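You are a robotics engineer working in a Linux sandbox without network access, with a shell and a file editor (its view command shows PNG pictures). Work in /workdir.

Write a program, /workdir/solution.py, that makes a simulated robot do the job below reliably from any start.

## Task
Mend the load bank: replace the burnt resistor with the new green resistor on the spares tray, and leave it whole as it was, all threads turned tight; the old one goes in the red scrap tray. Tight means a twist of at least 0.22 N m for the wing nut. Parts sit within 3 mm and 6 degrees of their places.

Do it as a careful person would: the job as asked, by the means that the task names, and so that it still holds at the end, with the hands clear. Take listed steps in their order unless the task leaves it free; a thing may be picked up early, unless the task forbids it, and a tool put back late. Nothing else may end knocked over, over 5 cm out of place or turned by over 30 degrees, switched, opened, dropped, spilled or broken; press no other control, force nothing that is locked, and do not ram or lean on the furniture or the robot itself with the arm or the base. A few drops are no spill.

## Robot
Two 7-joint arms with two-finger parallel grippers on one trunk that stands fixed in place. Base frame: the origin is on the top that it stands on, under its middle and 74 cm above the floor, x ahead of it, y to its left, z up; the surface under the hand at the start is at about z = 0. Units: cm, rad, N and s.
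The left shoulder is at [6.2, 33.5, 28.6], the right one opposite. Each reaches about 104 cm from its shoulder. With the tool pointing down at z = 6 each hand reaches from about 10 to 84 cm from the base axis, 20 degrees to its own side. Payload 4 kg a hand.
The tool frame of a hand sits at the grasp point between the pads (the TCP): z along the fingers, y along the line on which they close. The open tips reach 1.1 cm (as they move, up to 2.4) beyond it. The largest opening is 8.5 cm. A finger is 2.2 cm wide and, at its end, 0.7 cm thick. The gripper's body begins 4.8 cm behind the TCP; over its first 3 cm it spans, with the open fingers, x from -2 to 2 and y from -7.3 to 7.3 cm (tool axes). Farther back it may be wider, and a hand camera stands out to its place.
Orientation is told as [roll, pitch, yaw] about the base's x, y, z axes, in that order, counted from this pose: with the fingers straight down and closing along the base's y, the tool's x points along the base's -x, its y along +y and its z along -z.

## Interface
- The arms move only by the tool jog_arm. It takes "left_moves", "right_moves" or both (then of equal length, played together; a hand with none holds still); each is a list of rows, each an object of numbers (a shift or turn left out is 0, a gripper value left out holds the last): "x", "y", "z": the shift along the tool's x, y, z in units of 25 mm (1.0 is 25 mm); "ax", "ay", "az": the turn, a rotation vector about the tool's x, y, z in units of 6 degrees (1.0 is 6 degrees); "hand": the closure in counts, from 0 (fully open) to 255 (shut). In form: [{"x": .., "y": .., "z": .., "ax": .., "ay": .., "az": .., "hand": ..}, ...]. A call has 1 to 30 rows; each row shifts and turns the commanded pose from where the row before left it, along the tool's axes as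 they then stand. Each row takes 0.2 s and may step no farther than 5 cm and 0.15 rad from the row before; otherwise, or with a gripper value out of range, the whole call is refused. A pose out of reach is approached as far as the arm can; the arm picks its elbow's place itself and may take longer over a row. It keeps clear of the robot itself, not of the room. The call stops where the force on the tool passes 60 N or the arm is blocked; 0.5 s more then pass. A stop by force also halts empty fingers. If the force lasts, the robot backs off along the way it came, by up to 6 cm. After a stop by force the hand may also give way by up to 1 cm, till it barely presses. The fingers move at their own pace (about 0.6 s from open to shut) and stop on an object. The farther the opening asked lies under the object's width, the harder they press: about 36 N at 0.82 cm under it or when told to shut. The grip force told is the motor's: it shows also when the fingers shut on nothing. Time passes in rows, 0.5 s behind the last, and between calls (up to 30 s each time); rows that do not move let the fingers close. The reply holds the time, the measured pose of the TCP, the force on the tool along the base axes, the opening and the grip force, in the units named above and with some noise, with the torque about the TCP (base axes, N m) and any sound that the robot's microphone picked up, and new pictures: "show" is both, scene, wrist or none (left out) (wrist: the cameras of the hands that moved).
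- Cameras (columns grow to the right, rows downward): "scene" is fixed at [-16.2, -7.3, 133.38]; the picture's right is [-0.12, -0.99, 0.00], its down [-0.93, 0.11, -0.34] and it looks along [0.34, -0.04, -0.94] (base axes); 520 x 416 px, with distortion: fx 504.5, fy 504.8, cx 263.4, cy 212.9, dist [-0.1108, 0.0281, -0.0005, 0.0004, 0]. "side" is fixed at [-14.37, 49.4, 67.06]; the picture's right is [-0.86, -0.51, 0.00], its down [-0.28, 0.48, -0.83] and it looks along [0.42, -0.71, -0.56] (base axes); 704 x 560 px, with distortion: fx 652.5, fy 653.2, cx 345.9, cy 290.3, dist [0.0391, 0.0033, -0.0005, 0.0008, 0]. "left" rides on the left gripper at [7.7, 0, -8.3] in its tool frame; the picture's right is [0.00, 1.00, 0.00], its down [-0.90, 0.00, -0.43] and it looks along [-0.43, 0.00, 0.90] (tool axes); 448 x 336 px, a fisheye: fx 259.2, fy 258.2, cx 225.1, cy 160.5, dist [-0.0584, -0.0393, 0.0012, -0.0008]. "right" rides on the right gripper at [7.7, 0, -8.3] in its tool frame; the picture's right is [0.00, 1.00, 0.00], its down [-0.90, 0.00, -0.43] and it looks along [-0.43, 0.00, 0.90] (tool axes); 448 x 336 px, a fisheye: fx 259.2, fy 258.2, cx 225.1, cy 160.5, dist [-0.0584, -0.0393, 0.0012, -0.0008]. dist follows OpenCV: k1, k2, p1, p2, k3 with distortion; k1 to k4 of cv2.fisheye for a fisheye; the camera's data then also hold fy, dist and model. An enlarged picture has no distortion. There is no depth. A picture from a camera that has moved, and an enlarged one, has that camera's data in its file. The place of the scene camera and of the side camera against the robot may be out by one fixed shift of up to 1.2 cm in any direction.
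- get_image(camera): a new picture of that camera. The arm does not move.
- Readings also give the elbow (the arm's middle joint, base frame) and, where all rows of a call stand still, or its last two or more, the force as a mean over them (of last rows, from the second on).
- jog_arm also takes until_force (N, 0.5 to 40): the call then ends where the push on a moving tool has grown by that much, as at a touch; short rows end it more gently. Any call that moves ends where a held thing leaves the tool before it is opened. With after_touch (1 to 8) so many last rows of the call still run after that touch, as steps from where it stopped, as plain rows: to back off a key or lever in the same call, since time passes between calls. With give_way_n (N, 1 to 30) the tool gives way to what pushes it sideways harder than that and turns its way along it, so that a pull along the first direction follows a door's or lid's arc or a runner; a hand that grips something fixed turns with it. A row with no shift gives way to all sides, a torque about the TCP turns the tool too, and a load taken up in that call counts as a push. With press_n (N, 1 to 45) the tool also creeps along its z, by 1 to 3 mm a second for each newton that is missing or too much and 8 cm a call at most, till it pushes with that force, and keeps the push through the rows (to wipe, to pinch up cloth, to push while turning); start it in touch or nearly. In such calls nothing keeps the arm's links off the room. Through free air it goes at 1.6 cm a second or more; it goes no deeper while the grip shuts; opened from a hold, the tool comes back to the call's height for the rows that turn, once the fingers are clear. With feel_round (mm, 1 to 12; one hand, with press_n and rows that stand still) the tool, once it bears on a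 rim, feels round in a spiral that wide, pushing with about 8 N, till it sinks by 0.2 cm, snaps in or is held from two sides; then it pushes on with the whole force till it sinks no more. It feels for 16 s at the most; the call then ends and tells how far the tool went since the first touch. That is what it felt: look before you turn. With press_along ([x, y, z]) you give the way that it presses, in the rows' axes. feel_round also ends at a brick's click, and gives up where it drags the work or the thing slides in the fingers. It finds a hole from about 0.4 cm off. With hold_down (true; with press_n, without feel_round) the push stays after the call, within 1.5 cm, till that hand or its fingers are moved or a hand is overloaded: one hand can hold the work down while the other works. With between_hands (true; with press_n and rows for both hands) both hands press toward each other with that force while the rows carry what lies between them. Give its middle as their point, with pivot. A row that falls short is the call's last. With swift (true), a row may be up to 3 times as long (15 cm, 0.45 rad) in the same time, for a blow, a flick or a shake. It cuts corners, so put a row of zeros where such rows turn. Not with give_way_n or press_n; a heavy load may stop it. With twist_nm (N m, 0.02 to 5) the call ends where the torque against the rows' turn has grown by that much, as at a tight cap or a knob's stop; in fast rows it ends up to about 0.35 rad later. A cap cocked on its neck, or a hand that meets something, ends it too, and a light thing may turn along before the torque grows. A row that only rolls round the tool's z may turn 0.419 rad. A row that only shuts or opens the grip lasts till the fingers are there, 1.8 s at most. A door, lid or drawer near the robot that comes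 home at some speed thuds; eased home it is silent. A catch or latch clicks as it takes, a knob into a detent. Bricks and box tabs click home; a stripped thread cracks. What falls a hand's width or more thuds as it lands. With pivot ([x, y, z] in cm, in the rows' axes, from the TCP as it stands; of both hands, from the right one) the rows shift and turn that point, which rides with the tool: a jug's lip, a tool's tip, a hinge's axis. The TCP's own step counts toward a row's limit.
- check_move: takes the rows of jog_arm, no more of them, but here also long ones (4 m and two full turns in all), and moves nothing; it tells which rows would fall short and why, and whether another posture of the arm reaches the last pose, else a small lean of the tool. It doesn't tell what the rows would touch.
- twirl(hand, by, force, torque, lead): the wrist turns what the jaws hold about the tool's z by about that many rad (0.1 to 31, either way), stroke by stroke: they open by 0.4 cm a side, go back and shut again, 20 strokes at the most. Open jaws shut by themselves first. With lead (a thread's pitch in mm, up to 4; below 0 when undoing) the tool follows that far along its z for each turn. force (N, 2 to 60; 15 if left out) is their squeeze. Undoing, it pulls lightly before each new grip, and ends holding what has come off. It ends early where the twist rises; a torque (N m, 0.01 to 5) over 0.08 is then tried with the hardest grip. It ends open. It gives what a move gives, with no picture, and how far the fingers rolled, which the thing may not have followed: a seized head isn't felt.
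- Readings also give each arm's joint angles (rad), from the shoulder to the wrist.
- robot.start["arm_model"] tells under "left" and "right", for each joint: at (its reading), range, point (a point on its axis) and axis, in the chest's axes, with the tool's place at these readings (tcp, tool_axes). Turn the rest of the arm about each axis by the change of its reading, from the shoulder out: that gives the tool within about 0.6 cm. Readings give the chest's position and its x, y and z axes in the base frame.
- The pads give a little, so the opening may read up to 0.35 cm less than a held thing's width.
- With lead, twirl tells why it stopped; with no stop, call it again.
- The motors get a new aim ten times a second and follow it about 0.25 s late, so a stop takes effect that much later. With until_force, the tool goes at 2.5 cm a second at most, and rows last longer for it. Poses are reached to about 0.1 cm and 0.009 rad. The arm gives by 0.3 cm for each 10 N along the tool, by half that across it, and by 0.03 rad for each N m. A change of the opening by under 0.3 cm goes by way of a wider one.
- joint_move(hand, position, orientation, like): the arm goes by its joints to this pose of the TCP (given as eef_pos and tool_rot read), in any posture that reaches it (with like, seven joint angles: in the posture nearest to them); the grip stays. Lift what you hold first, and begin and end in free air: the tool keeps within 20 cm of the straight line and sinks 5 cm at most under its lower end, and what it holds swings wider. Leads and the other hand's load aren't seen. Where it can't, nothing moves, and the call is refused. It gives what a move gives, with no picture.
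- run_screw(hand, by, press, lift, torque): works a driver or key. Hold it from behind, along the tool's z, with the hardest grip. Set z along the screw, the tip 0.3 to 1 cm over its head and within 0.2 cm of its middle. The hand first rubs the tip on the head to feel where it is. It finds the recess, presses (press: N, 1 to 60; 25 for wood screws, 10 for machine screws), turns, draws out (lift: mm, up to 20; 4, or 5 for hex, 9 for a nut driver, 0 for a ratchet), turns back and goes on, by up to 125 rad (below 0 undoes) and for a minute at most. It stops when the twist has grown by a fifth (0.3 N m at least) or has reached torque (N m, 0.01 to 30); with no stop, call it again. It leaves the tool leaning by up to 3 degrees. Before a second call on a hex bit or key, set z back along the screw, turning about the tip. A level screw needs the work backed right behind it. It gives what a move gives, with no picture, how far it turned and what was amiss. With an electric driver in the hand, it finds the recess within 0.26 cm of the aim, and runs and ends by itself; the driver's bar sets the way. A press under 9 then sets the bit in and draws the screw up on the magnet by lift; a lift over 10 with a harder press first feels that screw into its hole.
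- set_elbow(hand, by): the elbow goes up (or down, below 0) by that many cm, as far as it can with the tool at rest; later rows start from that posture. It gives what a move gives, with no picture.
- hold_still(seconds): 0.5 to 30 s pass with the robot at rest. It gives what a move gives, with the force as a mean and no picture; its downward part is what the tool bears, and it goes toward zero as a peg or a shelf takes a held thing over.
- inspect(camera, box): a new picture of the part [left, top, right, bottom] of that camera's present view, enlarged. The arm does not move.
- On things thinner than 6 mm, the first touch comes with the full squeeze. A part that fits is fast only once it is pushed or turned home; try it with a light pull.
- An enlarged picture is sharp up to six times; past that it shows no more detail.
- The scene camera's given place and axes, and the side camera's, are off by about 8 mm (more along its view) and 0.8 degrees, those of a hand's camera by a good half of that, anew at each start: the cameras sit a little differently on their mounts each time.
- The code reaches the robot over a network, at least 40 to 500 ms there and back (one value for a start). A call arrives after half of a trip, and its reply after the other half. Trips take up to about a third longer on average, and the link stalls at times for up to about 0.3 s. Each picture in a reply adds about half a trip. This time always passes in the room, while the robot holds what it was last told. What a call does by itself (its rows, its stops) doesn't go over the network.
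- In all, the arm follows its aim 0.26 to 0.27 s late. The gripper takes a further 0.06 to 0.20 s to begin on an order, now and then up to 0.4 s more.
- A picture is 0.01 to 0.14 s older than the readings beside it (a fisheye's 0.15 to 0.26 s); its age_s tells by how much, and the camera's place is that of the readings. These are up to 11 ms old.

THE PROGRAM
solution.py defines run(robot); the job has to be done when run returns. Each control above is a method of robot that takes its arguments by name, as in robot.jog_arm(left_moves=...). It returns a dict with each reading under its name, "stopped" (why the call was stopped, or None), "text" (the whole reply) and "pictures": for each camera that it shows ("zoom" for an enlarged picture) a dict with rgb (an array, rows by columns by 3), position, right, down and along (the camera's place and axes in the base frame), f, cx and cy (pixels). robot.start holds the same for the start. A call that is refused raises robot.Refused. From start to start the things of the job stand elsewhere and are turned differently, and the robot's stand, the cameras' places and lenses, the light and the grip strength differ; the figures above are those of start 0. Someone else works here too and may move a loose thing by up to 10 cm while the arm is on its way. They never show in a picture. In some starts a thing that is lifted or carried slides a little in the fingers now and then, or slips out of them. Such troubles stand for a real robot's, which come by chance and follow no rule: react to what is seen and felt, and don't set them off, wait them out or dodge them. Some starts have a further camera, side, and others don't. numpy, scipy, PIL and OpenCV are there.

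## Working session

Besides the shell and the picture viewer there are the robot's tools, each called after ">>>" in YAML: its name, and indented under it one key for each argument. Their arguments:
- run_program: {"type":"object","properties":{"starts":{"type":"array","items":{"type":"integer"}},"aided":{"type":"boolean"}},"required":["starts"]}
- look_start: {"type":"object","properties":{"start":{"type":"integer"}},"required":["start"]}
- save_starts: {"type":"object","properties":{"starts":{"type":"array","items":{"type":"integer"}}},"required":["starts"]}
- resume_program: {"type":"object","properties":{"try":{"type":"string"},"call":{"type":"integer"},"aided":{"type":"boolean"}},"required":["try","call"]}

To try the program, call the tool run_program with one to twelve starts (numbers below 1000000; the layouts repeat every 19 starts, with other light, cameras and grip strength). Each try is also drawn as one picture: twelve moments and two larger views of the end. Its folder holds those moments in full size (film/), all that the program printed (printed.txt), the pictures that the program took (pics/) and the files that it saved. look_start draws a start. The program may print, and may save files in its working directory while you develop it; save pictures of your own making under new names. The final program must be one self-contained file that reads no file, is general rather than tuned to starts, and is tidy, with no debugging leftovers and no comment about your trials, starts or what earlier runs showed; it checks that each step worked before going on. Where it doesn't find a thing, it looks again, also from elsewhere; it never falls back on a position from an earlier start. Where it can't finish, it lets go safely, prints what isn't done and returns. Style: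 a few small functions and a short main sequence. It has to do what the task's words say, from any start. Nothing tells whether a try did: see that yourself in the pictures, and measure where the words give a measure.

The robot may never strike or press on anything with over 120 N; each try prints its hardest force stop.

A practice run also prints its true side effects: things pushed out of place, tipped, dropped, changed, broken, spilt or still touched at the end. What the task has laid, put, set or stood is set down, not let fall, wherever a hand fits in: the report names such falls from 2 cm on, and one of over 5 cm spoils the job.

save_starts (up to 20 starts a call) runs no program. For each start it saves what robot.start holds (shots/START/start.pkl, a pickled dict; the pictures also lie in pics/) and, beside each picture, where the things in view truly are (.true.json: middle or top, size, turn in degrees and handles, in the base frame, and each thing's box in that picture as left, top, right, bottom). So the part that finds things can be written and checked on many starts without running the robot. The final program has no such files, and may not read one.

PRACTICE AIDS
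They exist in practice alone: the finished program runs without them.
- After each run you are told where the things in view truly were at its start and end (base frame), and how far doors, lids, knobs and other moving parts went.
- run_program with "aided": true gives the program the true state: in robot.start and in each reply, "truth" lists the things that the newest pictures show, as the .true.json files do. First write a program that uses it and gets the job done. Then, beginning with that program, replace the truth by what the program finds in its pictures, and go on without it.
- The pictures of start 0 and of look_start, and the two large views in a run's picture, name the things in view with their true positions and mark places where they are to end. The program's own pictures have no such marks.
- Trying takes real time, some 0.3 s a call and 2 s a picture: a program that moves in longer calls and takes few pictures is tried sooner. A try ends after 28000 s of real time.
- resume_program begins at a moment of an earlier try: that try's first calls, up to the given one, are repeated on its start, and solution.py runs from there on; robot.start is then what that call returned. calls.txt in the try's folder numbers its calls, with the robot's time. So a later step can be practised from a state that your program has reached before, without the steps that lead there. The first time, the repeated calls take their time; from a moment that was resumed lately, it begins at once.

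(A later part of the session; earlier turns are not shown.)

```bash
cd /workdir; grep wall runs/00[4-7]*/printed.txt; cut -c1-200 runs/004*/printed.txt
```

```text
runs/004_start0/printed.txt:wall 9304.356135845184
runs/004_start0/printed.txt:wall 9408.15031838417
runs/004_start12/printed.txt:wall 9299.859258413315
runs/004_start12/printed.txt:wall 9410.129072189331
runs/004_start15/printed.txt:wall 9299.839353561401
runs/004_start15/printed.txt:wall 9413.769063472748
runs/004_start3/printed.txt:wall 9303.256167888641
runs/004_start3/printed.txt:wall 9398.399994134903
wall 9304.356135845184
[5] t=4.7 park: p=[34.72 39.94 34.88] rot=[-0.003 -0.004 -0.002] F=[-0.1 -0.3 -0.2] M=[ 0.03  0.   -0.01] w=8.51 gf=0.1 j7=3.025 stop=None ["left joints allow a turn about the tool's z of: [0.873, -6.
[8] t=7.5 above: p=[ 26.87 -17.78  31.95] rot=[-0.006  0.007  1.503] F=[-0.7  0.3 -1.1] M=[-0.03 -0.01  0.  ] w=8.51 gf=0.1 j7=-2.417 stop=None ["right joints allow a turn about the tool's z of: [0.69
[ 1.377 -0.164  0.628  1.939  0.108  1.339 -2.417] [  5.51 -39.47  70.33]
[13] t=11.8 near: p=[ 27.23 -17.85  20.98] rot=[ 0.001 -0.004  2.978] F=[ 0.  -0.4  0.6] M=[ 0.03 -0.03  0.02] w=4.81 gf=0.1 j7=-0.757 stop=None ["right joints allow a turn about the tool's z of: [2.2
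[ 1.464  0.003  0.869  2.208 -0.003  0.937 -0.757] [  6.58 -32.29  70.5 ]
[17] t=15.6 free turn: p=[ 27.08 -17.79  21.  ] rot=[-0.002  0.002 -0.161] F=[ 0.   0.2 -0.5] M=[ 0.    0.03 -0.01] w=4.84 gf=0.0 j7=2.372 stop=None ["right joints allow a turn about the tool's z of: 
[1.306 0.002 0.696 2.208 0.    0.935 2.372] [  6.55 -32.36  70.98]
[21] t=19.3 free back: p=[ 27.2  -17.8   20.97] rot=[ 0.002 -0.005  2.978] F=[ 0.7  0.3 -0.2] M=[ 0.03 -0.01  0.02] w=4.84 gf=0.0 j7=-0.759 stop=None ["right joints allow a turn about the tool's z of:
[ 1.183  0.009  0.583  2.201 -0.009  0.937 -0.759] [  6.76 -32.55  70.78]
[25] t=23.1 free turn: p=[ 27.13 -17.85  20.96] rot=[ 0.     0.005 -0.159] F=[0.  0.6 0. ] M=[-0.01  0.01  0.  ] w=4.79 gf=0.1 j7=2.382 stop=None ["right joints allow a turn about the tool's z of: [5.
[ 1.044  0.01   0.438  2.201 -0.009  0.935  2.382] [  6.72 -32.68  70.59]
[29] t=26.9 free back: p=[ 27.13 -17.82  21.01] rot=[ 0.003 -0.004  2.98 ] F=[ 0.   0.3 -0.3] M=[-0.01 -0.03  0.02] w=4.79 gf=0.1 j7=-0.77 stop=None ["right joints allow a turn about the tool's z of: 
[ 0.977  0.012  0.367  2.196 -0.005  0.939 -0.77 ] [  6.72 -32.68  70.59]
[30] t=27.7 at: p=[ 27.08 -17.79  18.1 ] rot=[ 0.005 -0.005  2.983] F=[ 0.8  0.1 -0.2] M=[0.05 0.01 0.02] w=4.79 gf=0.0 j7=-0.733 stop=None ["right joints allow a turn about the tool's z of: [2.269, -
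[31] t=28.5 at: p=[ 26.96 -17.76  18.24] rot=[-0.005  0.005  2.984] F=[ 0.8 -0.4  0. ] M=[ 0.02  0.01 -0.01] w=4.83 gf=0.1 j7=-0.742 stop=None ["right joints allow a turn about the tool's z of: [2.269
[44] t=32.2 turn: p=[ 27.01 -17.81  18.4 ] rot=[ 0.009 -0.007 -0.152] F=[ 2.7 -0.5 -1.5] M=[ 0.   -0.05 -0.02] w=3.59 gf=10.3 j7=1.7 stop=None ["right joints allow a turn about the tool's z of: [5.236
       load bank base [27.6, -13.7, 8.4] -99.0 0
       wing nut [28.3, -9.5, 16.4] -99.0 0
       wing nut [27.0, -17.8, 16.4] 80.0 0
[49] t=35.8 back: p=[ 26.84 -17.84  18.36] rot=[-0.003  0.004  2.988] F=[ 0.2 -0.8 -0.6] M=[ 0.05 -0.02 -0.03] w=4.65 gf=0.0 j7=-0.777 stop=None ["right joints allow a turn about the tool's z of: [2.2
[ 0.613  0.059 -0.009  2.255  0.     0.822 -0.777] [  8.19 -32.05  70.62]
[63] t=39.3 turn: p=[ 27.06 -17.86  18.45] rot=[ 0.005 -0.005 -0.15 ] F=[ 2.3 -1.4 -0.7] M=[ 0.08 -0.05 -0.05] w=3.62 gf=10.8 j7=1.573 stop=None ["right joints allow a turn about the tool's z of: [5.2
       load bank base [27.6, -13.7, 8.4] -99.0 0
       wing nut [28.3, -9.5, 16.4] -99.0 0
       wing nut [27.0, -17.8, 16.5] -102.0 0
[69] t=43.2 back: p=[ 26.88 -17.82  18.42] rot=[-0.006  0.005  2.986] F=[-0.8 -0.2 -1.4] M=[-0.03 -0.01 -0.01] w=4.69 gf=0.0 j7=-0.792 stop=None ["right joints allow a turn about the tool's z of: [2.2
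[ 0.504  0.061 -0.126  2.251  0.01   0.824 -0.792] [  8.53 -32.42  70.63]
[81] t=46.7 turn: p=[ 26.98 -17.83  18.57] rot=[ 0.005 -0.009 -0.15 ] F=[ 3.4 -0.7 -0.6] M=[ 0.07 -0.05  0.01] w=3.59 gf=10.1 j7=1.482 stop=None ["right joints allow a turn about the tool's z of: [5.2
       load bank base [27.6, -13.7, 8.4] -99.0 0
       wing nut [28.3, -9.5, 16.4] -99.0 0
       wing nut [27.0, -17.8, 16.5] 76.0 0
[86] t=50.1 back: p=[ 26.89 -17.83  18.49] rot=[-0.006  0.003  2.985] F=[-0.6  0.1 -0.1] M=[0.   0.03 0.  ] w=4.7 gf=0.0 j7=-0.81 stop=None ["right joints allow a turn about the tool's z of: [2.269, -
[ 0.347  0.066 -0.29   2.244  0.026  0.827 -0.81 ] [  8.8  -32.83  70.4 ]
[98] t=53.8 turn: p=[ 27.01 -17.82  18.64] rot=[ 0.002 -0.011 -0.148] F=[ 1.9 -2.4  1.1] M=[-0.01  0.   -0.02] w=3.59 gf=10.4 j7=1.464 stop=None ["right joints allow a turn about the tool's z of: [5.2
       load bank base [27.6, -13.7, 8.4] -99.0 0
       wing nut [28.3, -9.5, 16.4] -99.0 0
       wing nut [27.0, -17.8, 16.6] -106.0 0
[104] t=57.2 back: p=[ 26.86 -17.83  18.57] rot=[-0.003  0.005  2.984] F=[-0.5  0.2 -0.1] M=[ 0.03  0.   -0.01] w=4.68 gf=0.1 j7=-0.817 stop=None ["right joints allow a turn about the tool's z of: [2.
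[ 0.318  0.066 -0.321  2.243  0.03   0.831 -0.817] [  8.86 -32.78  70.72]
wall 9408.15031838417
wall 9299.859258413315
[8] t=7.0 park: p=[32.83 36.07 35.65] rot=[ 0.009  0.024 -0.033] F=[-1.9 -1.8  0.5] M=[ 0.1  -0.13  0.09] w=8.52 gf=0.0 j7=2.489 stop=stopped in row 17 (left hand): the arm was blocked (forearm on som
[13] t=11.5 above: p=[ 57.83 -59.42  32.09] rot=[0.    0.    1.501] F=[-0.6 -0.2  0.5] M=[ 0.   -0.01  0.01] w=8.53 gf=0.0 j7=-1.269 stop=None ["right joints allow a turn about the tool's z of: [1.92,
[-0.588  0.712 -0.302  0.805  0.195  1.648 -1.269] [ 28.48 -48.78  60.57]
[18] t=15.7 near: p=[ 57.86 -59.35  21.25] rot=[-0.002  0.002  1.639] F=[ 0.7 -0.2  0.5] M=[-0.01 -0.01 -0.01] w=4.84 gf=0.2 j7=-1.168 stop=None ["right joints allow a turn about the tool's z of: [2.2
[-0.616  0.744 -0.305  1.101  0.213  1.325 -1.168] [ 29.1  -50.    59.63]
[23] t=19.6 free turn: p=[ 57.89 -59.43  21.02] rot=[ 0.005  0.002 -1.499] F=[ 0.2 -0.1  0.2] M=[ 0.03  0.   -0.02] w=4.84 gf=0.1 j7=1.63 stop=None ["right joints allow a turn about the tool's z of: [
[-0.906  0.958 -1.112  1.087  0.824  1.511  1.63 ] [ 26.31 -60.59  53.4 ]
[27] t=23.0 free back: p=[ 57.89 -59.39  20.91] rot=[-0.002  0.     1.641] F=[-0.1  0.  -0.8] M=[ 0.01 -0.03  0.  ] w=4.84 gf=0.1 j7=-0.478 stop=None ["right joints allow a turn about the tool's z of:
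[ 0.035  0.97   1.276  1.143 -0.911  1.585 -0.478] [ 41.28 -32.78  51.62]
[31] t=26.4 free turn: p=[ 57.85 -59.46  20.86] rot=[ 0.002 -0.002 -1.497] F=[0.5 0.2 0.2] M=[-0.01 -0.04 -0.03] w=4.8 gf=0.1 j7=1.628 stop=None ["right joints allow a turn about the tool's z of: [5.4
[-0.904  0.96  -1.11   1.091  0.827  1.511  1.628] [ 26.23 -60.27  53.15]
[36] t=29.8 free back: p=[ 57.9  -59.44  20.89] rot=[ 0.    -0.003  1.639] F=[ 0.2  0.1 -0.1] M=[-0.01  0.02 -0.02] w=4.82 gf=0.1 j7=-0.483 stop=None ["right joints allow a turn about the tool's z of:
[ 0.03   0.97   1.271  1.136 -0.909  1.59  -0.483] [ 41.43 -32.68  51.8 ]
[37] t=31.0 at: p=[ 57.86 -59.54  18.16] rot=[0.002 0.003 1.642] F=[0.4 1.  0.2] M=[ 0.01 -0.04 -0.03] w=4.82 gf=0.1 j7=-0.461 stop=None ["right joints allow a turn about the tool's z of: [2.618, -4.5
[39] t=32.2 at: p=[ 57.93 -59.38  18.17] rot=[-0.002 -0.003  1.642] F=[ 0.4  0.1 -0.5] M=[-0.01  0.01 -0.02] w=4.82 gf=0.1 j7=-0.461 stop=None ["right joints allow a turn about the tool's z of: [2.618
[51] t=35.8 turn: p=[ 57.87 -59.37  18.25] rot=[ 0.002  0.002 -1.504] F=[ 0.5 -0.6 -5. ] M=[-0.03  0.05  0.04] w=3.6 gf=14.5 j7=1.6 stop=None ["right joints allow a turn about the tool's z of: [5.585,
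       load bank base [53.7, -59.7, 8.4] 4.0 0
       wing nut [49.5, -60.0, 16.4] 4.0 0
       wing nut [57.9, -59.4, 16.4] 180.0 0
[57] t=39.5 back: p=[ 57.99 -59.22  18.41] rot=[-0.005  0.002  1.637] F=[ 0.1  0.1 -0.1] M=[ 0.01  0.02 -0.04] w=4.69 gf=0.1 j7=-0.463 stop=None ["right joints allow a turn about the tool's z of: [2.6
[ 0.047  0.995  1.262  1.192 -0.93   1.531 -0.463] [ 41.52 -32.29  51.04]
[71] t=43.3 turn: p=[ 57.88 -59.41  18.36] rot=[ 0.002 -0.002 -1.503] F=[-1.6 -1.4 -0.2] M=[-0.02  0.07  0.  ] w=3.56 gf=14.8 j7=1.599 stop=None ["right joints allow a turn about the tool's z of: [5.5
       load bank base [53.7, -59.7, 8.4] 4.0 0
       wing nut [49.5, -60.0, 16.4] 4.0 0
       wing nut [57.9, -59.4, 16.5] -2.0 0
[77] t=47.0 back: p=[ 57.99 -59.27  18.42] rot=[-0.004 -0.002  1.641] F=[-0.3 -0.4  0.3] M=[ 0.01 -0.01 -0.01] w=4.63 gf=0.0 j7=-0.461 stop=None ["right joints allow a turn about the tool's z of: [2.6
[ 0.044  0.995  1.258  1.189 -0.929  1.534 -0.461] [ 41.6  -32.32  50.88]
[89] t=50.6 turn: p=[ 57.88 -59.4   18.46] rot=[ 0.002  0.    -1.496] F=[-1.8 -1.6  0.2] M=[-0.01  0.07 -0.03] w=3.65 gf=14.9 j7=1.607 stop=None ["right joints allow a turn about the tool's z of: [5.5
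       load bank base [53.7, -59.7, 8.4] 4.0 0
       wing nut [49.5, -60.0, 16.4] 4.0 0
       wing nut [57.9, -59.4, 16.5] 176.0 0
[96] t=54.4 back: p=[ 57.94 -59.27  18.48] rot=[-0.003 -0.002  1.639] F=[-0.3 -0.9 -0.2] M=[ 0.03 -0.05 -0.02] w=4.64 gf=0.0 j7=-0.461 stop=None ["right joints allow a turn about the tool's z of: [2.6
[ 0.044  0.993  1.258  1.189 -0.929  1.534 -0.461] [ 41.22 -32.48  50.85]
[105] t=57.6 turn: p=[ 57.92 -59.4   18.69] rot=[ 0.003 -0.005 -2.538] F=[-0.6  0.   0.5] M=[0.01 0.03 0.02] w=3.47 gf=0.0 j7=0.916 stop=stopped in row 8 (right hand): the held thing left the tool; th
       load bank base [53.7, -59.7, 8.4] 4.0 0
       wing nut [49.5, -60.0, 16.4] 4.0 0
       wing nut [57.9, -59.4, 16.6] -105.0 0
[110] t=61.6 back: p=[ 57.96 -59.23  18.62] rot=[-0.009  0.005  0.604] F=[ 0.  -0.7  0. ] M=[-0.01  0.01 -0.03] w=4.63 gf=0.0 j7=-1.531 stop=None ["right joints allow a turn about the tool's z of: [1.
[ 0.037  0.962  1.194  1.19  -0.864  1.494 -1.531] [ 40.85 -32.73  52.17]
wall 9410.129072189331
wall 9299.839353561401
[7] t=6.0 park: p=[34.9  39.96 34.83] rot=[-0.003 -0.002 -0.002] F=[ 0.8 -0.4  0.1] M=[-0.02 -0.01  0.01] w=8.51 gf=0.1 j7=2.529 stop=None ["left joints allow a turn about the tool's z of: [0.873, -6.
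[11] t=9.9 above: p=[ 13.84 -10.89  32.01] rot=[ 0.004 -0.002  1.501] F=[0.  1.1 0.2] M=[ 0.01  0.02 -0.03] w=8.53 gf=0.0 j7=3.065 stop=None ["right joints allow a turn about the tool's z of: [6.283, 
[ 2.299 -0.311  0.787  1.99   0.22   1.379  3.065] [ 14.71 -41.82  68.55]
[16] t=13.9 near: p=[ 13.96 -11.2   27.56] rot=[-0.005 -0.005  2.21 ] F=[0.1 0.2 0. ] M=[-0.01  0.02  0.01] w=4.8 gf=0.1 j7=3.06 stop=None ['right hand out of reach, approached as far as the arm can: 
[ 3.056 -0.777  0.948  2.122  0.613  1.539  3.06 ] [ 35.09 -34.48  58.82]
[17] t=14.9 free turn: p=[ 14.02 -11.29  27.57] rot=[-0.005 -0.005  2.222] F=[-0.2  0.7  0. ] M=[-0.03  0.03  0.  ] w=4.85 gf=0.1 j7=3.07 stop=None ['right hand out of reach, approached as far as the 
[ 3.056 -0.78   0.944  2.122  0.613  1.545  3.07 ] [ 35.45 -34.74  59.14]
[21] t=18.0 free back: p=[ 13.98 -11.32  27.58] rot=[ 0.005  0.005 -0.921] F=[0.5 0.1 0.7] M=[ 0.02  0.02 -0.04] w=4.85 gf=0.0 j7=0.944 stop=None ["right joints allow a turn about the tool's z of: [4.
[ 1.506 -0.162  0.25   2.108  0.042  1.185  0.944] [  5.86 -39.86  70.2 ]
[25] t=21.1 free turn: p=[ 14.11 -11.33  27.6 ] rot=[-0.003 -0.007  2.229] F=[ 0.  -0.9 -0.1] M=[0.05 0.02 0.04] w=4.85 gf=0.1 j7=3.068 stop=None ["right joints allow a turn about the tool's z of: [6.
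[ 3.06  -0.791  0.941  2.122  0.616  1.553  3.068] [ 35.5  -34.76  58.4 ]
[28] t=24.2 free back: p=[ 14.01 -11.18  27.58] rot=[ 0.005  0.007 -0.922] F=[0.7 0.8 0.5] M=[-0.01  0.01 -0.03] w=4.85 gf=0.0 j7=0.944 stop=None ["right joints allow a turn about the tool's z of: [4.
[ 1.51  -0.162  0.253  2.107  0.04   1.182  0.944] [  6.16 -39.8   70.06]
[32] t=27.9 at: p=[ 13.97 -11.07  18.26] rot=[ 0.004  0.004 -3.021] F=[ 0.6  0.2 -0.9] M=[0.02 0.03 0.  ] w=4.77 gf=0.1 j7=-1.105 stop=None ["right joints allow a turn about the tool's z of: [1.92, -4
[33] t=28.9 at: p=[ 14.1  -10.97  18.13] rot=[-0.005  0.    -3.018] F=[-0.2  0.4  0.3] M=[ 0.    0.   -0.01] w=4.84 gf=0.0 j7=-1.084 stop=None ["right joints allow a turn about the tool's z of: [1.92,
[48] t=33.2 turn: p=[ 13.93 -11.01  18.09] rot=[0.004 0.    0.131] F=[-2.2 -0.4  0.2] M=[ 0.01  0.   -0.01] w=3.59 gf=8.9 j7=2.056 stop=None ["right joints allow a turn about the tool's z of: [5.061, 
       load bank base [13.4, -6.8, 8.4] -83.0 0
       wing nut [12.9, -2.7, 16.4] -83.0 0
       wing nut [14.0, -11.0, 16.4] 95.0 0
[55] t=37.7 back: p=[ 14.05 -11.08  18.14] rot=[-0.005  0.    -3.016] F=[0.8 0.4 0. ] M=[-0.02 -0.02  0.02] w=4.69 gf=0.0 j7=-1.084 stop=None ["right joints allow a turn about the tool's z of: [1.92, 
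[ 1.107  0.01  -0.105  2.316 -0.002  0.81  -1.084] [  6.81 -33.04  70.68]
[70] t=42.2 turn: p=[ 14.02 -11.    18.2 ] rot=[ 0.005 -0.002  0.129] F=[ 1.4  3.1 -0.9] M=[-0.03  0.02 -0.01] w=3.59 gf=8.6 j7=2.056 stop=None ["right joints allow a turn about the tool's z of: [5.06
       load bank base [13.4, -6.8, 8.4] -83.0 0
       wing nut [12.9, -2.7, 16.4] -82.0 0
       wing nut [14.0, -11.0, 16.5] -90.0 0
[76] t=46.5 back: p=[ 14.1  -11.04  18.14] rot=[-0.005  0.    -3.021] F=[-0.1 -0.7 -0.1] M=[ 0.    0.01 -0.01] w=4.69 gf=0.1 j7=-1.089 stop=None ["right joints allow a turn about the tool's z of: [1.9
[ 0.99   0.016 -0.22   2.311  0.     0.81  -1.089] [  6.81 -33.04  70.68]
[91] t=51.1 turn: p=[ 14.05 -11.    18.22] rot=[0.009 0.005 0.133] F=[-0.3  3.7  0.2] M=[ 0.02 -0.03 -0.01] w=3.56 gf=7.9 j7=2.072 stop=None ["right joints allow a turn about the tool's z of: [5.061, 
       load bank base [13.4, -6.8, 8.4] -82.0 0
       wing nut [12.9, -2.7, 16.4] -82.0 0
       wing nut [14.0, -11.0, 16.5] 83.0 0
[98] t=55.4 back: p=[ 14.03 -11.05  18.28] rot=[-0.003 -0.002 -3.016] F=[-0.1  0.4  1. ] M=[0.02 0.   0.01] w=4.72 gf=0.0 j7=-1.087 stop=None ["right joints allow a turn about the tool's z of: [1.92, 
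[ 0.901  0.016 -0.311  2.306  0.002  0.819 -1.087] [  6.61 -32.91  70.41]
[107] t=58.4 turn: p=[ 14.06 -11.14  18.3 ] rot=[ 0.002  0.003 -1.436] F=[-0.1 -0.8 -0.1] M=[-0.02 -0.02  0.04] w=3.13 gf=0.0 j7=0.485 stop=stopped in row 6 (right hand): the held thing left the tool;
       load bank base [13.4, -6.8, 8.4] -82.0 0
       wing nut [12.9, -2.7, 16.4] -82.0 0
       wing nut [14.0, -11.0, 16.6] 150.0 0
[114] t=62.7 back: p=[ 14.06 -11.03  18.37] rot=[-0.004  0.     1.703] F=[ 0.1  0.1 -1.1] M=[0.01 0.01 0.  ] w=4.64 gf=0.0 j7=-2.667 stop=None ["right joints allow a turn about the tool's z of: [0.349
[ 0.871  0.017 -0.349  2.302  0.012  0.822 -2.667] [  6.41 -32.89  70.58]
wall 9413.769063472748
wall 9303.256167888641
[5] t=4.2 park: p=[34.91 40.01 35.01] rot=[-0.003 -0.004 -0.002] F=[-0.6 -0.8  0.6] M=[ 0.    0.05 -0.04] w=8.53 gf=0.0 j7=3.026 stop=None ["left joints allow a turn about the tool's z of: [0.873, -6.
[8] t=7.1 above: p=[ 34.63 -16.1   32.02] rot=[-0.003  0.     1.497] F=[0.3 0.1 0.2] M=[0.02 0.02 0.  ] w=8.5 gf=0.1 j7=3.056 stop=None ["right joints allow a turn about the tool's z of: [6.283, -0.17
[ 2.681 -0.892  1.087  1.777  0.789  1.798  3.056] [ 35.31 -46.28  55.36]
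[11] t=9.5 near: p=[ 34.59 -16.15  30.9 ] rot=[0.002 0.004 1.775] F=[-0.3  0.6 -0.1] M=[-0.01  0.   -0.04] w=4.78 gf=0.1 j7=3.065 stop=None ['right hand out of reach, approached as far as the arm can:
[ 2.868 -1.133  0.887  1.801  0.909  2.053  3.065] [ 42.81 -42.58  47.07]
[12] t=10.3 free turn: p=[ 34.45 -16.16  30.78] rot=[0.    0.005 1.773] F=[-0.5 -0.6  0.3] M=[-0.01  0.    0.01] w=4.78 gf=0.0 j7=3.06 stop=None ['right hand out of reach, approached as far as the arm
[ 2.868 -1.131  0.888  1.806  0.908  2.049  3.06 ] [ 42.56 -42.95  47.1 ]
[16] t=13.1 free back: p=[ 34.49 -16.19  30.78] rot=[ 0.002  0.002 -1.367] F=[0.2 0.8 0. ] M=[ 0.02 -0.03 -0.04] w=4.85 gf=0.1 j7=1.073 stop=None ["right joints allow a turn about the tool's z of: [4.
[ 2.426 -0.169  1.77   1.817  0.173  1.293  1.073] [ 11.88 -36.24  70.46]
[20] t=16.0 free turn: p=[ 34.48 -16.19  30.81] rot=[-0.002 -0.002  1.782] F=[-0.3 -0.1 -0.7] M=[0.01 0.01 0.03] w=4.79 gf=0.0 j7=3.065 stop=None ["right joints allow a turn about the tool's z of: [6.
[ 2.864 -1.136  0.878  1.81   0.909  2.051  3.065] [ 42.49 -42.4   46.75]
[23] t=18.9 free back: p=[ 34.46 -16.14  30.77] rot=[-0.002  0.002 -1.365] F=[-0.9  0.6  0.9] M=[-0.02 -0.02  0.01] w=4.79 gf=0.0 j7=1.068 stop=None ["right joints allow a turn about the tool's z of: 
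[ 2.433 -0.176  1.77   1.813  0.176  1.297  1.068] [ 11.67 -36.4   70.05]
[25] t=20.7 at: p=[ 34.66 -16.19  18.23] rot=[ 0.004  0.003 -2.182] F=[-0.3 -0.1  0. ] M=[-0.05  0.    0.04] w=4.79 gf=0.1 j7=0.103 stop=None ["right joints allow a turn about the tool's z of: [3.316,
[26] t=21.5 at: p=[ 34.65 -16.23  18.24] rot=[ 0.002 -0.003 -2.18 ] F=[0.5 0.  0.2] M=[-0.01  0.02  0.01] w=4.79 gf=0.0 j7=0.087 stop=None ["right joints allow a turn about the tool's z of: [3.316, -4
[38] t=25.2 turn: p=[ 34.63 -16.21  18.36] rot=[ 0.002 -0.007  0.967] F=[-1.3  2.3  0.8] M=[ 0.02  0.01 -0.04] w=3.56 gf=11.6 j7=2.414 stop=None ["right joints allow a turn about the tool's z of: [6.2
       load bank base [31.2, -13.8, 8.4] -35.0 0
       wing nut [27.8, -11.4, 16.4] -35.0 0
       wing nut [34.6, -16.2, 16.4] 143.0 0
[44] t=28.6 back: p=[ 34.6  -16.22  18.33] rot=[-0.002  0.    -2.182] F=[-0.3 -0.2  0.6] M=[0.   0.02 0.01] w=4.66 gf=0.0 j7=0.037 stop=None ["right joints allow a turn about the tool's z of: [3.316, 
[ 2.782 -0.361  2.079  2.079  0.396  0.922  0.037] [ 19.79 -36.69  68.38]
[55] t=32.1 turn: p=[ 34.64 -16.21  18.48] rot=[-0.002  0.     0.969] F=[ 1.4  2.2 -0.3] M=[ 0.03 -0.07  0.01] w=3.6 gf=11.7 j7=2.419 stop=None ["right joints allow a turn about the tool's z of: [6.28
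       load bank base [31.2, -13.8, 8.4] -35.0 0
       wing nut [27.8, -11.4, 16.4] -35.0 0
       wing nut [34.6, -16.2, 16.5] -37.0 0
[61] t=35.8 back: p=[ 34.54 -16.3   18.4 ] rot=[ 0.002  0.    -2.183] F=[-1.3 -0.7  0.6] M=[ 0.02  0.02 -0.01] w=4.67 gf=0.0 j7=0.038 stop=None ["right joints allow a turn about the tool's z of: [3.31
[ 2.779 -0.354  2.079  2.082  0.396  0.918  0.038] [ 19.53 -36.43  68.13]
[72] t=39.3 turn: p=[ 34.68 -16.17  18.51] rot=[-0.003  0.     0.965] F=[ 1.2  2.3 -0.2] M=[ 0.09 -0.02 -0.03] w=3.59 gf=12.3 j7=2.416 stop=None ["right joints allow a turn about the tool's z of: [6.2
       load bank base [31.2, -13.8, 8.4] -35.0 0
       wing nut [27.8, -11.4, 16.4] -35.0 0
       wing nut [34.6, -16.2, 16.5] 142.0 0
[78] t=42.8 back: p=[ 34.62 -16.26  18.52] rot=[ 0.002 -0.004 -2.181] F=[-0.3  0.7  0. ] M=[ 0.04  0.   -0.03] w=4.69 gf=0.1 j7=0.047 stop=None ["right joints allow a turn about the tool's z of: [3.31
[ 2.787 -0.353  2.089  2.075  0.389  0.925  0.047] [ 19.42 -36.48  68.39]
[89] t=46.3 turn: p=[ 34.65 -16.17  18.59] rot=[-0.002 -0.005  0.967] F=[ 2.3  2.5 -0.1] M=[ 0.06 -0.06 -0.05] w=3.62 gf=11.8 j7=2.423 stop=None ["right joints allow a turn about the tool's z of: [6.2
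       load bank base [31.2, -13.8, 8.4] -35.0 0
       wing nut [27.8, -11.4, 16.4] -35.0 0
       wing nut [34.6, -16.2, 16.6] -38.0 0
[95] t=49.7 back: p=[ 34.59 -16.26  18.6 ] rot=[ 0.    -0.003 -2.183] F=[ 0.8 -0.4 -0.4] M=[-0.02  0.    0.01] w=4.67 gf=0.0 j7=0.056 stop=None ["right joints allow a turn about the tool's z of: [3.31
[ 2.794 -0.347  2.101  2.072  0.379  0.927  0.056] [ 19.59 -36.48  68.6 ]
wall 9398.399994134903
```

```bash
cd /workdir; cat > dev/lib.py <<'E'
import numpy as np, cv2, pickle, time, os
from scipy.spatial.transform import Rotation as Rot
np.set_printoptions(precision=3, suppress=True, linewidth=200)
R0=np.diag([-1.,1,-1])
LOG=[None]
def log(*a):
    if LOG[0] is None: LOG[0]=open('log.txt','a')
    print(*a,file=LOG[0],flush=True)
def rot(rpy): return Rot.from_euler('xyz',rpy).as_matrix()@R0
def down(yaw): return rot([0,0,yaw])
def counts(w): return float(np.clip(255*(1-w/8.5),0,255))
def wrap(a,p=2*np.pi): return (a+p/2)%p-p/2
def neutral(p): return np.arctan2(p[1]+33.3,p[0]-6.2)+np.pi
class Arm:
    def __init__(s,robot,side='right'):
        s.robot=robot; s.side=side; s.r=robot.start; s.t0=time.time(); s.n=0; s.sync()
    def sync(s):
        s.cp=s.p; s.cR=s.R
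        y=s.g('tool_rot')[2]; ref=neutral(s.p)+s.g('joint angles')[6]
        s.yaw=ref+wrap(y-ref)
    def g(s,k): return np.array(s.r[s.side+'_'+k])
    @property
    def p(s): return s.g('eef_pos')
    @property
    def R(s): return rot(s.g('tool_rot'))
    def show(s,tag):
        extra=[l for l in s.r['text'].split('\n') if not l.startswith(('left_','right_','chest','t:','right joints','left joints','stops so'))]
        log(f"[{time.time()-s.t0:.0f}] t={s.r.get('t')} {tag}: p={s.p} r={s.g('tool_rot')} F={s.g('force')} M={s.g('moment')} w={s.g('grip_width')} gf={s.g('grasp_force')} j7={s.g('joint angles')[6]} {extra or ''}")
    def jog(s,rows,**k):
        s.r=s.robot.jog_arm(**{s.side+'_moves':rows},**k)
        for row in rows:
            s.cp=s.cp+s.cR@np.array([row.get(c,0) for c in 'xyz'])*2.5
            rv=np.radians(6)*np.array([row.get(c,0) for c in ('ax','ay','az')])
            s.cR=s.cR@Rot.from_rotvec(rv).as_matrix(); s.yaw-=rv[2]
        if s.r['stopped'] or 'out of reach' in s.r['text'] or 'press_n' in k or 'give_way_n' in k: s.sync()
        return s.r
    def rows(s,p,yaw,step=4.0,turn=0.14,n=None,tilt=None):
        d=np.array(p)-s.cp; dy=yaw-s.yaw
        Rt=down(yaw) if tilt is None else down(yaw)@Rot.from_rotvec(tilt).as_matrix()
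        t0=Rot.from_matrix(down(s.yaw).T@s.cR).as_rotvec(); t1=np.zeros(3) if tilt is None else np.array(tilt)
        n=n or int(max(1,np.ceil(np.linalg.norm(d)/step),np.ceil((abs(dy)+np.linalg.norm(t1-t0))/turn)))
        out=[]; Ri=s.cR
        for i in range(1,n+1):
            Rn=down(s.yaw+dy*i/n)@Rot.from_rotvec(t0+(t1-t0)*i/n).as_matrix()
            v=Ri.T@d/n/2.5; a=np.degrees(Rot.from_matrix(Ri.T@Rn).as_rotvec())/6; Ri=Rn
            out.append(dict(zip(['x','y','z','ax','ay','az'],map(float,[*v,*a]))))
        return out
    def go(s,p,yaw=None,step=4.0,turn=0.14,tilt=None,**k):
        yaw=s.yaw if yaw is None else yaw
        rows=s.rows(p,yaw,step,turn,tilt=tilt)
        for i in range(0,len(rows),30):
            s.jog(rows[i:i+30],**k)
            if s.r['stopped']: return s.r
        s.yaw=yaw
        return s.r
    def fine(s,p,yaw=None,tol=0.04):
        s.go(p,yaw)
        for i in range(4):
            e=np.array(p)-s.p
            if np.linalg.norm(e)<tol: break
            s.go(s.cp+0.7*e)
    def roll(s,ang,dz=0):
        n=int(np.ceil(abs(ang)/0.41)); return [{'az':float(-np.degrees(ang)/6/n),'z':float(-dz/n/2.5)}]*n
    def hand(s,w): return s.jog([{'hand':counts(w)}])
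    def pic(s,cam=None): 
        r=s.robot.get_image(camera=cam or s.side); s.truth=r.get('truth'); return r['pictures'][cam or s.side]
    def zoom(s,box,cam=None):
        r=s.robot.inspect(camera=cam or s.side,box=[int(b) for b in box]); s.truth=r.get('truth'); return r['pictures']['zoom']
    def tr(s,*names):
        log('      ',*[f"{t['name'][-4:]} {t.get('centre')} {t.get('yaw')} {t.get('tilt')};" for t in s.r.get('truth',[]) if any(n in t['name'] for n in names)])
def things(r,name): return [t for t in r['truth'] if t['name']==name]
E
cat > solution.py <<'E'
import sys; sys.path.insert(0,'/workdir/dev')
from lib import *
def run(robot):
    a=Arm(robot); L=Arm(robot,'left'); L.yaw=0
    if things(robot.start,'load bank base')[0]['centre'][1]>-40: L.go([30,45,35]); L.show('park')
    nut=things(robot.start,'wing nut')[1]
    c=np.array(nut['centre']); 
    N=neutral(c)
    a.go([c[0],c[1],30],N); a.show('above'); log(a.g('joint angles'),a.g('elbow'))
    for k,d in enumerate([[1,0,0],[0,1,-1],[-1,-1,0]]):
        p=a.cp+d; a.go(p); log('err',a.p-p)
        for i in range(4):
            a.go(a.cp+0.7*(p-a.p)); log('   err',a.p-p, a.g('tool_rot'))
    a.pic()
    yaw=np.radians(nut['yaw']); yaw=N-0.8+wrap(yaw-(N-0.8),np.pi)
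    a.hand(4.6)
    a.fine([c[0],c[1],20],yaw)
    z=18.2
    a.fine([c[0],c[1],z],yaw); a.show('at')
    tot=0
    for k in range(34):
        ang=N+np.pi/2-a.yaw; tot+=ang
        a.jog([{'hand':counts(0.8)}]+a.roll(ang,ang/2/np.pi*0.1)); a.show(f'turn {tot/2/np.pi:.2f}'); a.tr('nut','base')
        if k in (0,10): a.zoom([170,180,280,290])
        if k>=12:
            p0=a.cp.copy(); a.go(p0+[0,0,1.0],step=0.25,until_force=3); a.show('  pull')
            if not a.r['stopped']: break
            a.go(p0)
        a.jog([{'hand':counts(4.6)}]+a.roll(-np.pi))
        nut=min(things(a.r,'wing nut'),key=lambda t:np.linalg.norm(np.array(t['centre'])-c))
    a.zoom([170,180,280,290])
    a.go(a.cp+[0,0,3]); a.zoom([170,150,280,260]); a.tr('nut')
E
```

```text
(no output)
```

>>> run_program:
  starts: [0,12]
  aided: true

```text
start 0: the program ran to its end; ended at 131 s after 60 calls; force stops 0; side effects: none; picture: runs/005_start0/film.png
truly, at the start (base frame, cm): load bank base middle [27.6, -13.7, 8.4], turned -99.0 degrees; ceramic bush middle [28.3, -9.5, 2.2], turned -99.0 degrees; green resistor middle [27.6, -9.4, 7.9], turned -99.0 degrees; ceramic bush middle [28.3, -9.5, 13.6], turned -99.0 degrees; ceramic bush middle [27.0, -17.8, 2.2], turned -99.0 degrees; green resistor middle [12.4, -42.9, 5.5], turned -81.0 degrees; ceramic bush middle [27.0, -17.8, 13.6], turned -99.0 degrees; clamp bar middle [27.6, -13.7, 15.0], turned -99.0 degrees; wing nut middle [28.3, -9.5, 16.4], turned -99.0 degrees; wing nut middle [27.0, -17.8, 16.4], turned -99.0 degrees; burnt resistor middle [26.3, -17.7, 7.9], turned -99.0 degrees; red scrap tray inside top [21.7, 17.3, 0.5], turned -80.0 degrees; load bank leaflet middle [48.3, -10.9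, 13.3], turned -91.0 degrees; green patch lead middle [52.7, 16.6, 0.8]; green banana plug middle [42.2, 14.6, 1.2], turned -90.0 degrees; green banana plug middle [42.2, 18.6, 1.2], turned -90.0 degrees
truly, at the end (base frame, cm): load bank base middle [27.7, -13.7, 8.4], turned -99.0 degrees; ceramic bush middle [28.3, -9.5, 2.2], turned -99.0 degrees; green resistor middle [27.6, -9.4, 7.9], turned -99.0 degrees; ceramic bush middle [28.3, -9.5, 13.6], turned -99.0 degrees; ceramic bush middle [27.0, -17.8, 2.2], turned -99.0 degrees; green resistor middle [12.4, -42.9, 5.5], turned -81.0 degrees; ceramic bush middle [27.0, -17.8, 13.6], turned -99.0 degrees; clamp bar middle [27.7, -13.7, 15.0], turned -99.0 degrees; wing nut middle [28.3, -9.5, 16.4], turned -99.0 degrees; wing nut middle [27.0, -17.8, 17.0], turned 116.0 degrees; burnt resistor middle [26.3, -17.7, 7.9], turned -99.0 degrees; red scrap tray inside top [21.7, 17.3, 0.5], turned -80.0 degrees; load bank leaflet middle [48.3, -10.9, 13.3], turned -91.0 degrees; spares tray middle [19.4, -35.4, 1.1], turned -88.0 degrees; yellow banana plug middle [42.2, -36.6, 1.2], turned -90.0 degrees; grey t-shirt middle [35.9, 51.0, 2.9]

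start 12: the program ran to its end; ended at 154 s after 63 calls; force stops 0; side effects: bank nut1 is still touched; picture: runs/005_start12/film.png
truly, at the start (base frame, cm): load bank base middle [53.7, -59.7, 8.4], turned 4.0 degrees; ceramic bush middle [49.5, -60.0, 2.2], turned 4.0 degrees; green resistor middle [49.5, -60.7, 7.9], turned 4.0 degrees; ceramic bush middle [49.5, -60.0, 13.6], turned 4.0 degrees; ceramic bush middle [57.9, -59.4, 2.2], turned 4.0 degrees; green resistor middle [64.4, -74.8, 5.5], turned 25.0 degrees; ceramic bush middle [57.9, -59.4, 13.6], turned 4.0 degrees; clamp bar middle [53.7, -59.7, 15.0], turned 4.0 degrees; wing nut middle [49.5, -60.0, 16.4], turned 4.0 degrees; wing nut middle [57.9, -59.4, 16.4], turned 4.0 degrees; burnt resistor middle [57.9, -60.1, 7.9], turned 4.0 degrees; red scrap tray inside top [45.0, -36.7, 0.5], turned -24.0 degrees; red banana plug middle [48.4, -9.9, 1.2], turned -45.0 degrees; red banana plug middle [51.2, -12.7, 1.2], turned -45.0 degrees; grey t-shirt middle [31.7, -2.2, 2.9]; black banana plug middle [53.7, -15.3, 1.2], turned -45.0 degrees
truly, at the end (base frame, cm): load bank base middle [53.7, -59.7, 8.4], turned 4.0 degrees; ceramic bush middle [49.5, -60.0, 2.2], turned 4.0 degrees; green resistor middle [49.6, -60.7, 7.9], turned 4.0 degrees; ceramic bush middle [49.5, -60.0, 13.6], turned 4.0 degrees; ceramic bush middle [57.9, -59.4, 2.2], turned 4.0 degrees; green resistor middle [64.4, -74.8, 5.5], turned 25.0 degrees; ceramic bush middle [57.9, -59.4, 13.6], turned 4.0 degrees; clamp bar middle [53.7, -59.7, 15.0], turned 4.0 degrees; wing nut middle [49.5, -60.0, 16.4], turned 4.0 degrees; wing nut middle [58.0, -59.4, 21.1], turned -139.0 degrees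; burnt resistor middle [58.0, -60.1, 7.9], turned 4.0 degrees; red scrap tray inside top [45.0, -36.7, 0.5], turned -24.0 degrees; red banana plug middle [48.4, -9.9, 1.2], turned -45.0 degrees; red banana plug middle [51.2, -12.7, 1.2], turned -45.0 degrees; grey t-shirt middle [31.7, -2.2, 2.9]; black banana plug middle [53.7, -15.3, 1.2], turned -45.0 degrees
```

```bash
cd /workdir; f=runs/005_start0/log.txt; head -24 $f | cut -c1-170; echo; tail -n 22 $f | cut -c1-290; grep -c turn $f; tail -3 runs/005_start12/log.txt | cut -c1-200;  grep turn runs/005_start12/log.txt | tail -1
```

```text
[8] t=6.4 park: p=[29.92 44.99 35.09] r=[ 0.     0.    -0.002] F=[ 0.2 -0.3  0.1] M=[ 0.   -0.01  0.  ] w=8.51 gf=0.1 j7=2.78 
[17] t=12.6 above: p=[ 27.08 -17.78  30.04] r=[ 0.004 -0.002 -2.499] F=[ 0.4  0.4 -0.2] M=[-0.05 -0.02 -0.02] w=8.51 gf=0.1 j7=-0.105 
[ 1.354 -0.141  0.641  1.988  0.091  1.271 -0.105] [  5.57 -38.92  70.15]
err [ 0.14  0.01 -0.08]
   err [0.03 0.05 0.04] [ 0.002  0.    -2.505]
   err [0.03 0.05 0.04] [ 0.002 -0.002 -2.505]
   err [ 0.   -0.07  0.02] [ 0.002 -0.002 -2.505]
   err [-0.09  0.07  0.01] [ 0.002 -0.002 -2.503]
err [ 0.03  -0.002  0.044]
   err [ 0.02   0.008 -0.106] [ 0.002 -0.002 -2.505]
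   err [ 0.03  -0.002  0.044] [ 0.002 -0.002 -2.505]
   err [0.03  0.008 0.044] [ 0.002 -0.002 -2.505]
   err [-0.07  -0.002  0.064] [ 0.002 -0.002 -2.503]
err [-0.023  0.056 -0.038]
   err [-0.013  0.006  0.072] [ 0.002 -0.002 -2.505]
   err [-0.013 -0.004  0.062] [ 0.002 -0.002 -2.505]
   err [ 0.087 -0.024 -0.078] [ 0.002 -0.002 -2.505]
   err [-0.023 -0.024  0.052] [ 0.     0.    -2.503]
[53] t=36.9 at: p=[ 26.99 -17.84  18.29] r=[0.003 0.002 1.416] F=[ 0.  -0.2 -0.1] M=[-0.02  0.03 -0.02] w=4.66 gf=0.2 j7=-2.29 
[70] t=41.4 turn 0.63: p=[ 27.01 -17.87  18.34] r=[ 0.004 -0.001 -0.929] F=[ 2.5 -0.2  0.3] M=[-0.04 -0.12  0.05] w=1.26 gf=18.9 j7=0.827 
       base [27.6, -13.7, 8.4] -99.0 0;  nut [28.3, -9.5, 16.4] -99.0 0;  nut [27.0, -17.8, 16.4] 105.0 0;
[90] t=48.7 turn 1.13: p=[ 27.01 -17.82  18.42] r=[-0.002  0.003 -0.927] F=[-0.8 -0.5 -0.4] M=[ 0.04 -0.04 -0.01] w=1.3 gf=18.4 j7=0.712 
       base [27.6, -13.7, 8.4] -99.0 0;  nut [28.3, -9.5, 16.4] -99.0 0;  nut [27.0, -17.8, 16.5] -75.0 0;
[110] t=56.0 turn 1.63: p=[ 26.99 -17.82  18.47] r=[ 0.001  0.004 -0.928] F=[-1.2 -0.4 -1.3] M=[-0.01 -0.03  0.05] w=1.28 gf=18.5 j7=0.703 

[128] t=63.1 turn 2.13: p=[ 27.04 -17.85  18.64] r=[ 0.    -0.002 -0.925] F=[ 1.4 -2.5 -1. ] M=[ 0.   -0.12 -0.08] w=1.25 gf=19.0 j7=0.698 
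       base [27.7, -13.7, 8.4] -99.0 0;  nut [28.3, -9.5, 16.4] -99.0 0;  nut [27.0, -17.8, 16.6] -75.0 0;
[146] t=70.5 turn 2.63: p=[ 27.04 -17.85  18.7 ] r=[ 0.    -0.002 -0.928] F=[-2.8 -2.6 -0.6] M=[-0.05  0.   -0.05] w=1.27 gf=19.0 j7=0.646 
       base [27.7, -13.7, 8.4] -99.0 0;  nut [28.3, -9.5, 16.4] -99.0 0;  nut [27.0, -17.8, 16.6] 105.0 0;
[165] t=77.7 turn 3.13: p=[ 27.01 -17.86  18.82] r=[-0.002 -0.003 -0.925] F=[-1.2 -2.9  2.5] M=[-0.03 -0.04 -0.04] w=1.31 gf=19.2 j7=0.677 
       base [27.7, -13.7, 8.4] -99.0 0;  nut [28.3, -9.5, 16.4] -99.0 0;  nut [27.0, -17.8, 16.7] -75.0 0;
[183] t=85.2 turn 3.63: p=[ 27.02 -17.85  18.82] r=[ 0.    -0.002 -0.927] F=[-0.6 -2.  -0.7] M=[ 0.03 -0.05 -0.03] w=1.28 gf=19.1 j7=0.632 
       base [27.7, -13.7, 8.4] -99.0 0;  nut [28.3, -9.5, 16.4] -99.0 0;  nut [27.0, -17.8, 16.7] 105.0 0;
[200] t=92.4 turn 4.13: p=[ 27.02 -17.83  18.89] r=[ 0.002  0.002 -0.932] F=[-0.2 -0.4  0.6] M=[ 0.01 -0.05  0.03] w=1.26 gf=18.9 j7=0.623 
       base [27.7, -13.7, 8.4] -99.0 0;  nut [28.3, -9.5, 16.4] -99.0 0;  nut [27.0, -17.8, 16.8] -76.0 0;
[219] t=99.7 turn 4.63: p=[ 27.02 -17.85  19.03] r=[ 0.    -0.004 -0.925] F=[-1.2 -2.2 -0.3] M=[-0.03  0.01 -0.04] w=1.28 gf=19.1 j7=0.644 
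       base [27.7, -13.7, 8.4] -99.0 0;  nut [28.3, -9.5, 16.4] -99.0 0;  nut [27.0, -17.8, 16.8] 105.0 0;
[239] t=106.9 turn 5.13: p=[ 27.03 -17.86  19.05] r=[-0.003 -0.002 -0.92 ] F=[-3.  -3.6  0.6] M=[-0.02 -0.02 -0.02] w=1.28 gf=19.1 j7=0.609 
       base [27.7, -13.7, 8.4] -99.0 0;  nut [28.3, -9.5, 16.4] -99.0 0;  nut [27.0, -17.8, 16.9] -75.0 0;
[259] t=114.0 turn 5.63: p=[ 27.04 -17.86  19.1 ] r=[ 0.    -0.002 -0.923] F=[ 0.  -3.6 -1.5] M=[-0.06 -0.06 -0.08] w=1.3 gf=18.8 j7=0.63 
       base [27.7, -13.7, 8.4] -99.0 0;  nut [28.3, -9.5, 16.4] -99.0 0;  nut [27.0, -17.8, 16.9] 105.0 0;
[280] t=121.7 turn 6.13: p=[ 27.02 -17.88  19.39] r=[ 0.003 -0.005 -0.931] F=[ 2.8 -1.1  3. ] M=[-0.02 -0.02 -0.02] w=0.34 gf=6.6 j7=0.653 
       base [27.7, -13.7, 8.4] -99.0 0;  nut [28.3, -9.5, 16.4] -99.0 0;  nut [27.0, -17.8, 17.0] -53.0 0;
[299] t=128.8 turn 6.63: p=[ 27.01 -17.79  19.39] r=[-0.002  0.    -0.923] F=[-0.2 -1.2  2.9] M=[0.03 0.02 0.01] w=0.82 gf=0.2 j7=0.613 
       base [27.7, -13.7, 8.4] -99.0 0;  nut [28.3, -9.5, 16.4] -99.0 0;  nut [27.0, -17.8, 17.0] 115.0 0;
[303] t=130.2   pull: p=[ 26.98 -17.78  20.36] r=[-0.003 -0.002 -0.93 ] F=[ 0.9 -0.3 -0.2] M=[ 0.01  0.01 -0.05] w=0.82 gf=0.0 j7=0.625 
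        nut [28.3, -9.5, 16.4] -99.0 0;  nut [27.0, -17.8, 17.0] 116.0 0;
13
       base [53.7, -59.7, 8.4] 4.0 0;  nut [49.5, -60.0, 16.4] 4.0 0;  nut [57.9, -59.5, 17.2] -139.0 0;
[365] t=150.9   pull: p=[ 57.94 -59.42  19.84] r=[ 0.003 -0.005 -2.042] F=[ 0.   0.3 -0.5] M=[-0.03  0.01 -0.01] w=1.3 gf=20.3 j7=1.005 
        nut [49.5, -60.0, 16.4] 4.0 0;  nut [58.0, -59.4, 21.2] -139.0 0;
[359] t=148.4 turn 6.66: p=[ 57.94 -59.43  18.93] r=[ 0.003  0.004 -2.042] F=[ 0.9  4.4 -0.1] M=[ 0.1   0.   -0.02] w=1.3 gf=21.5 j7=0.997 
```

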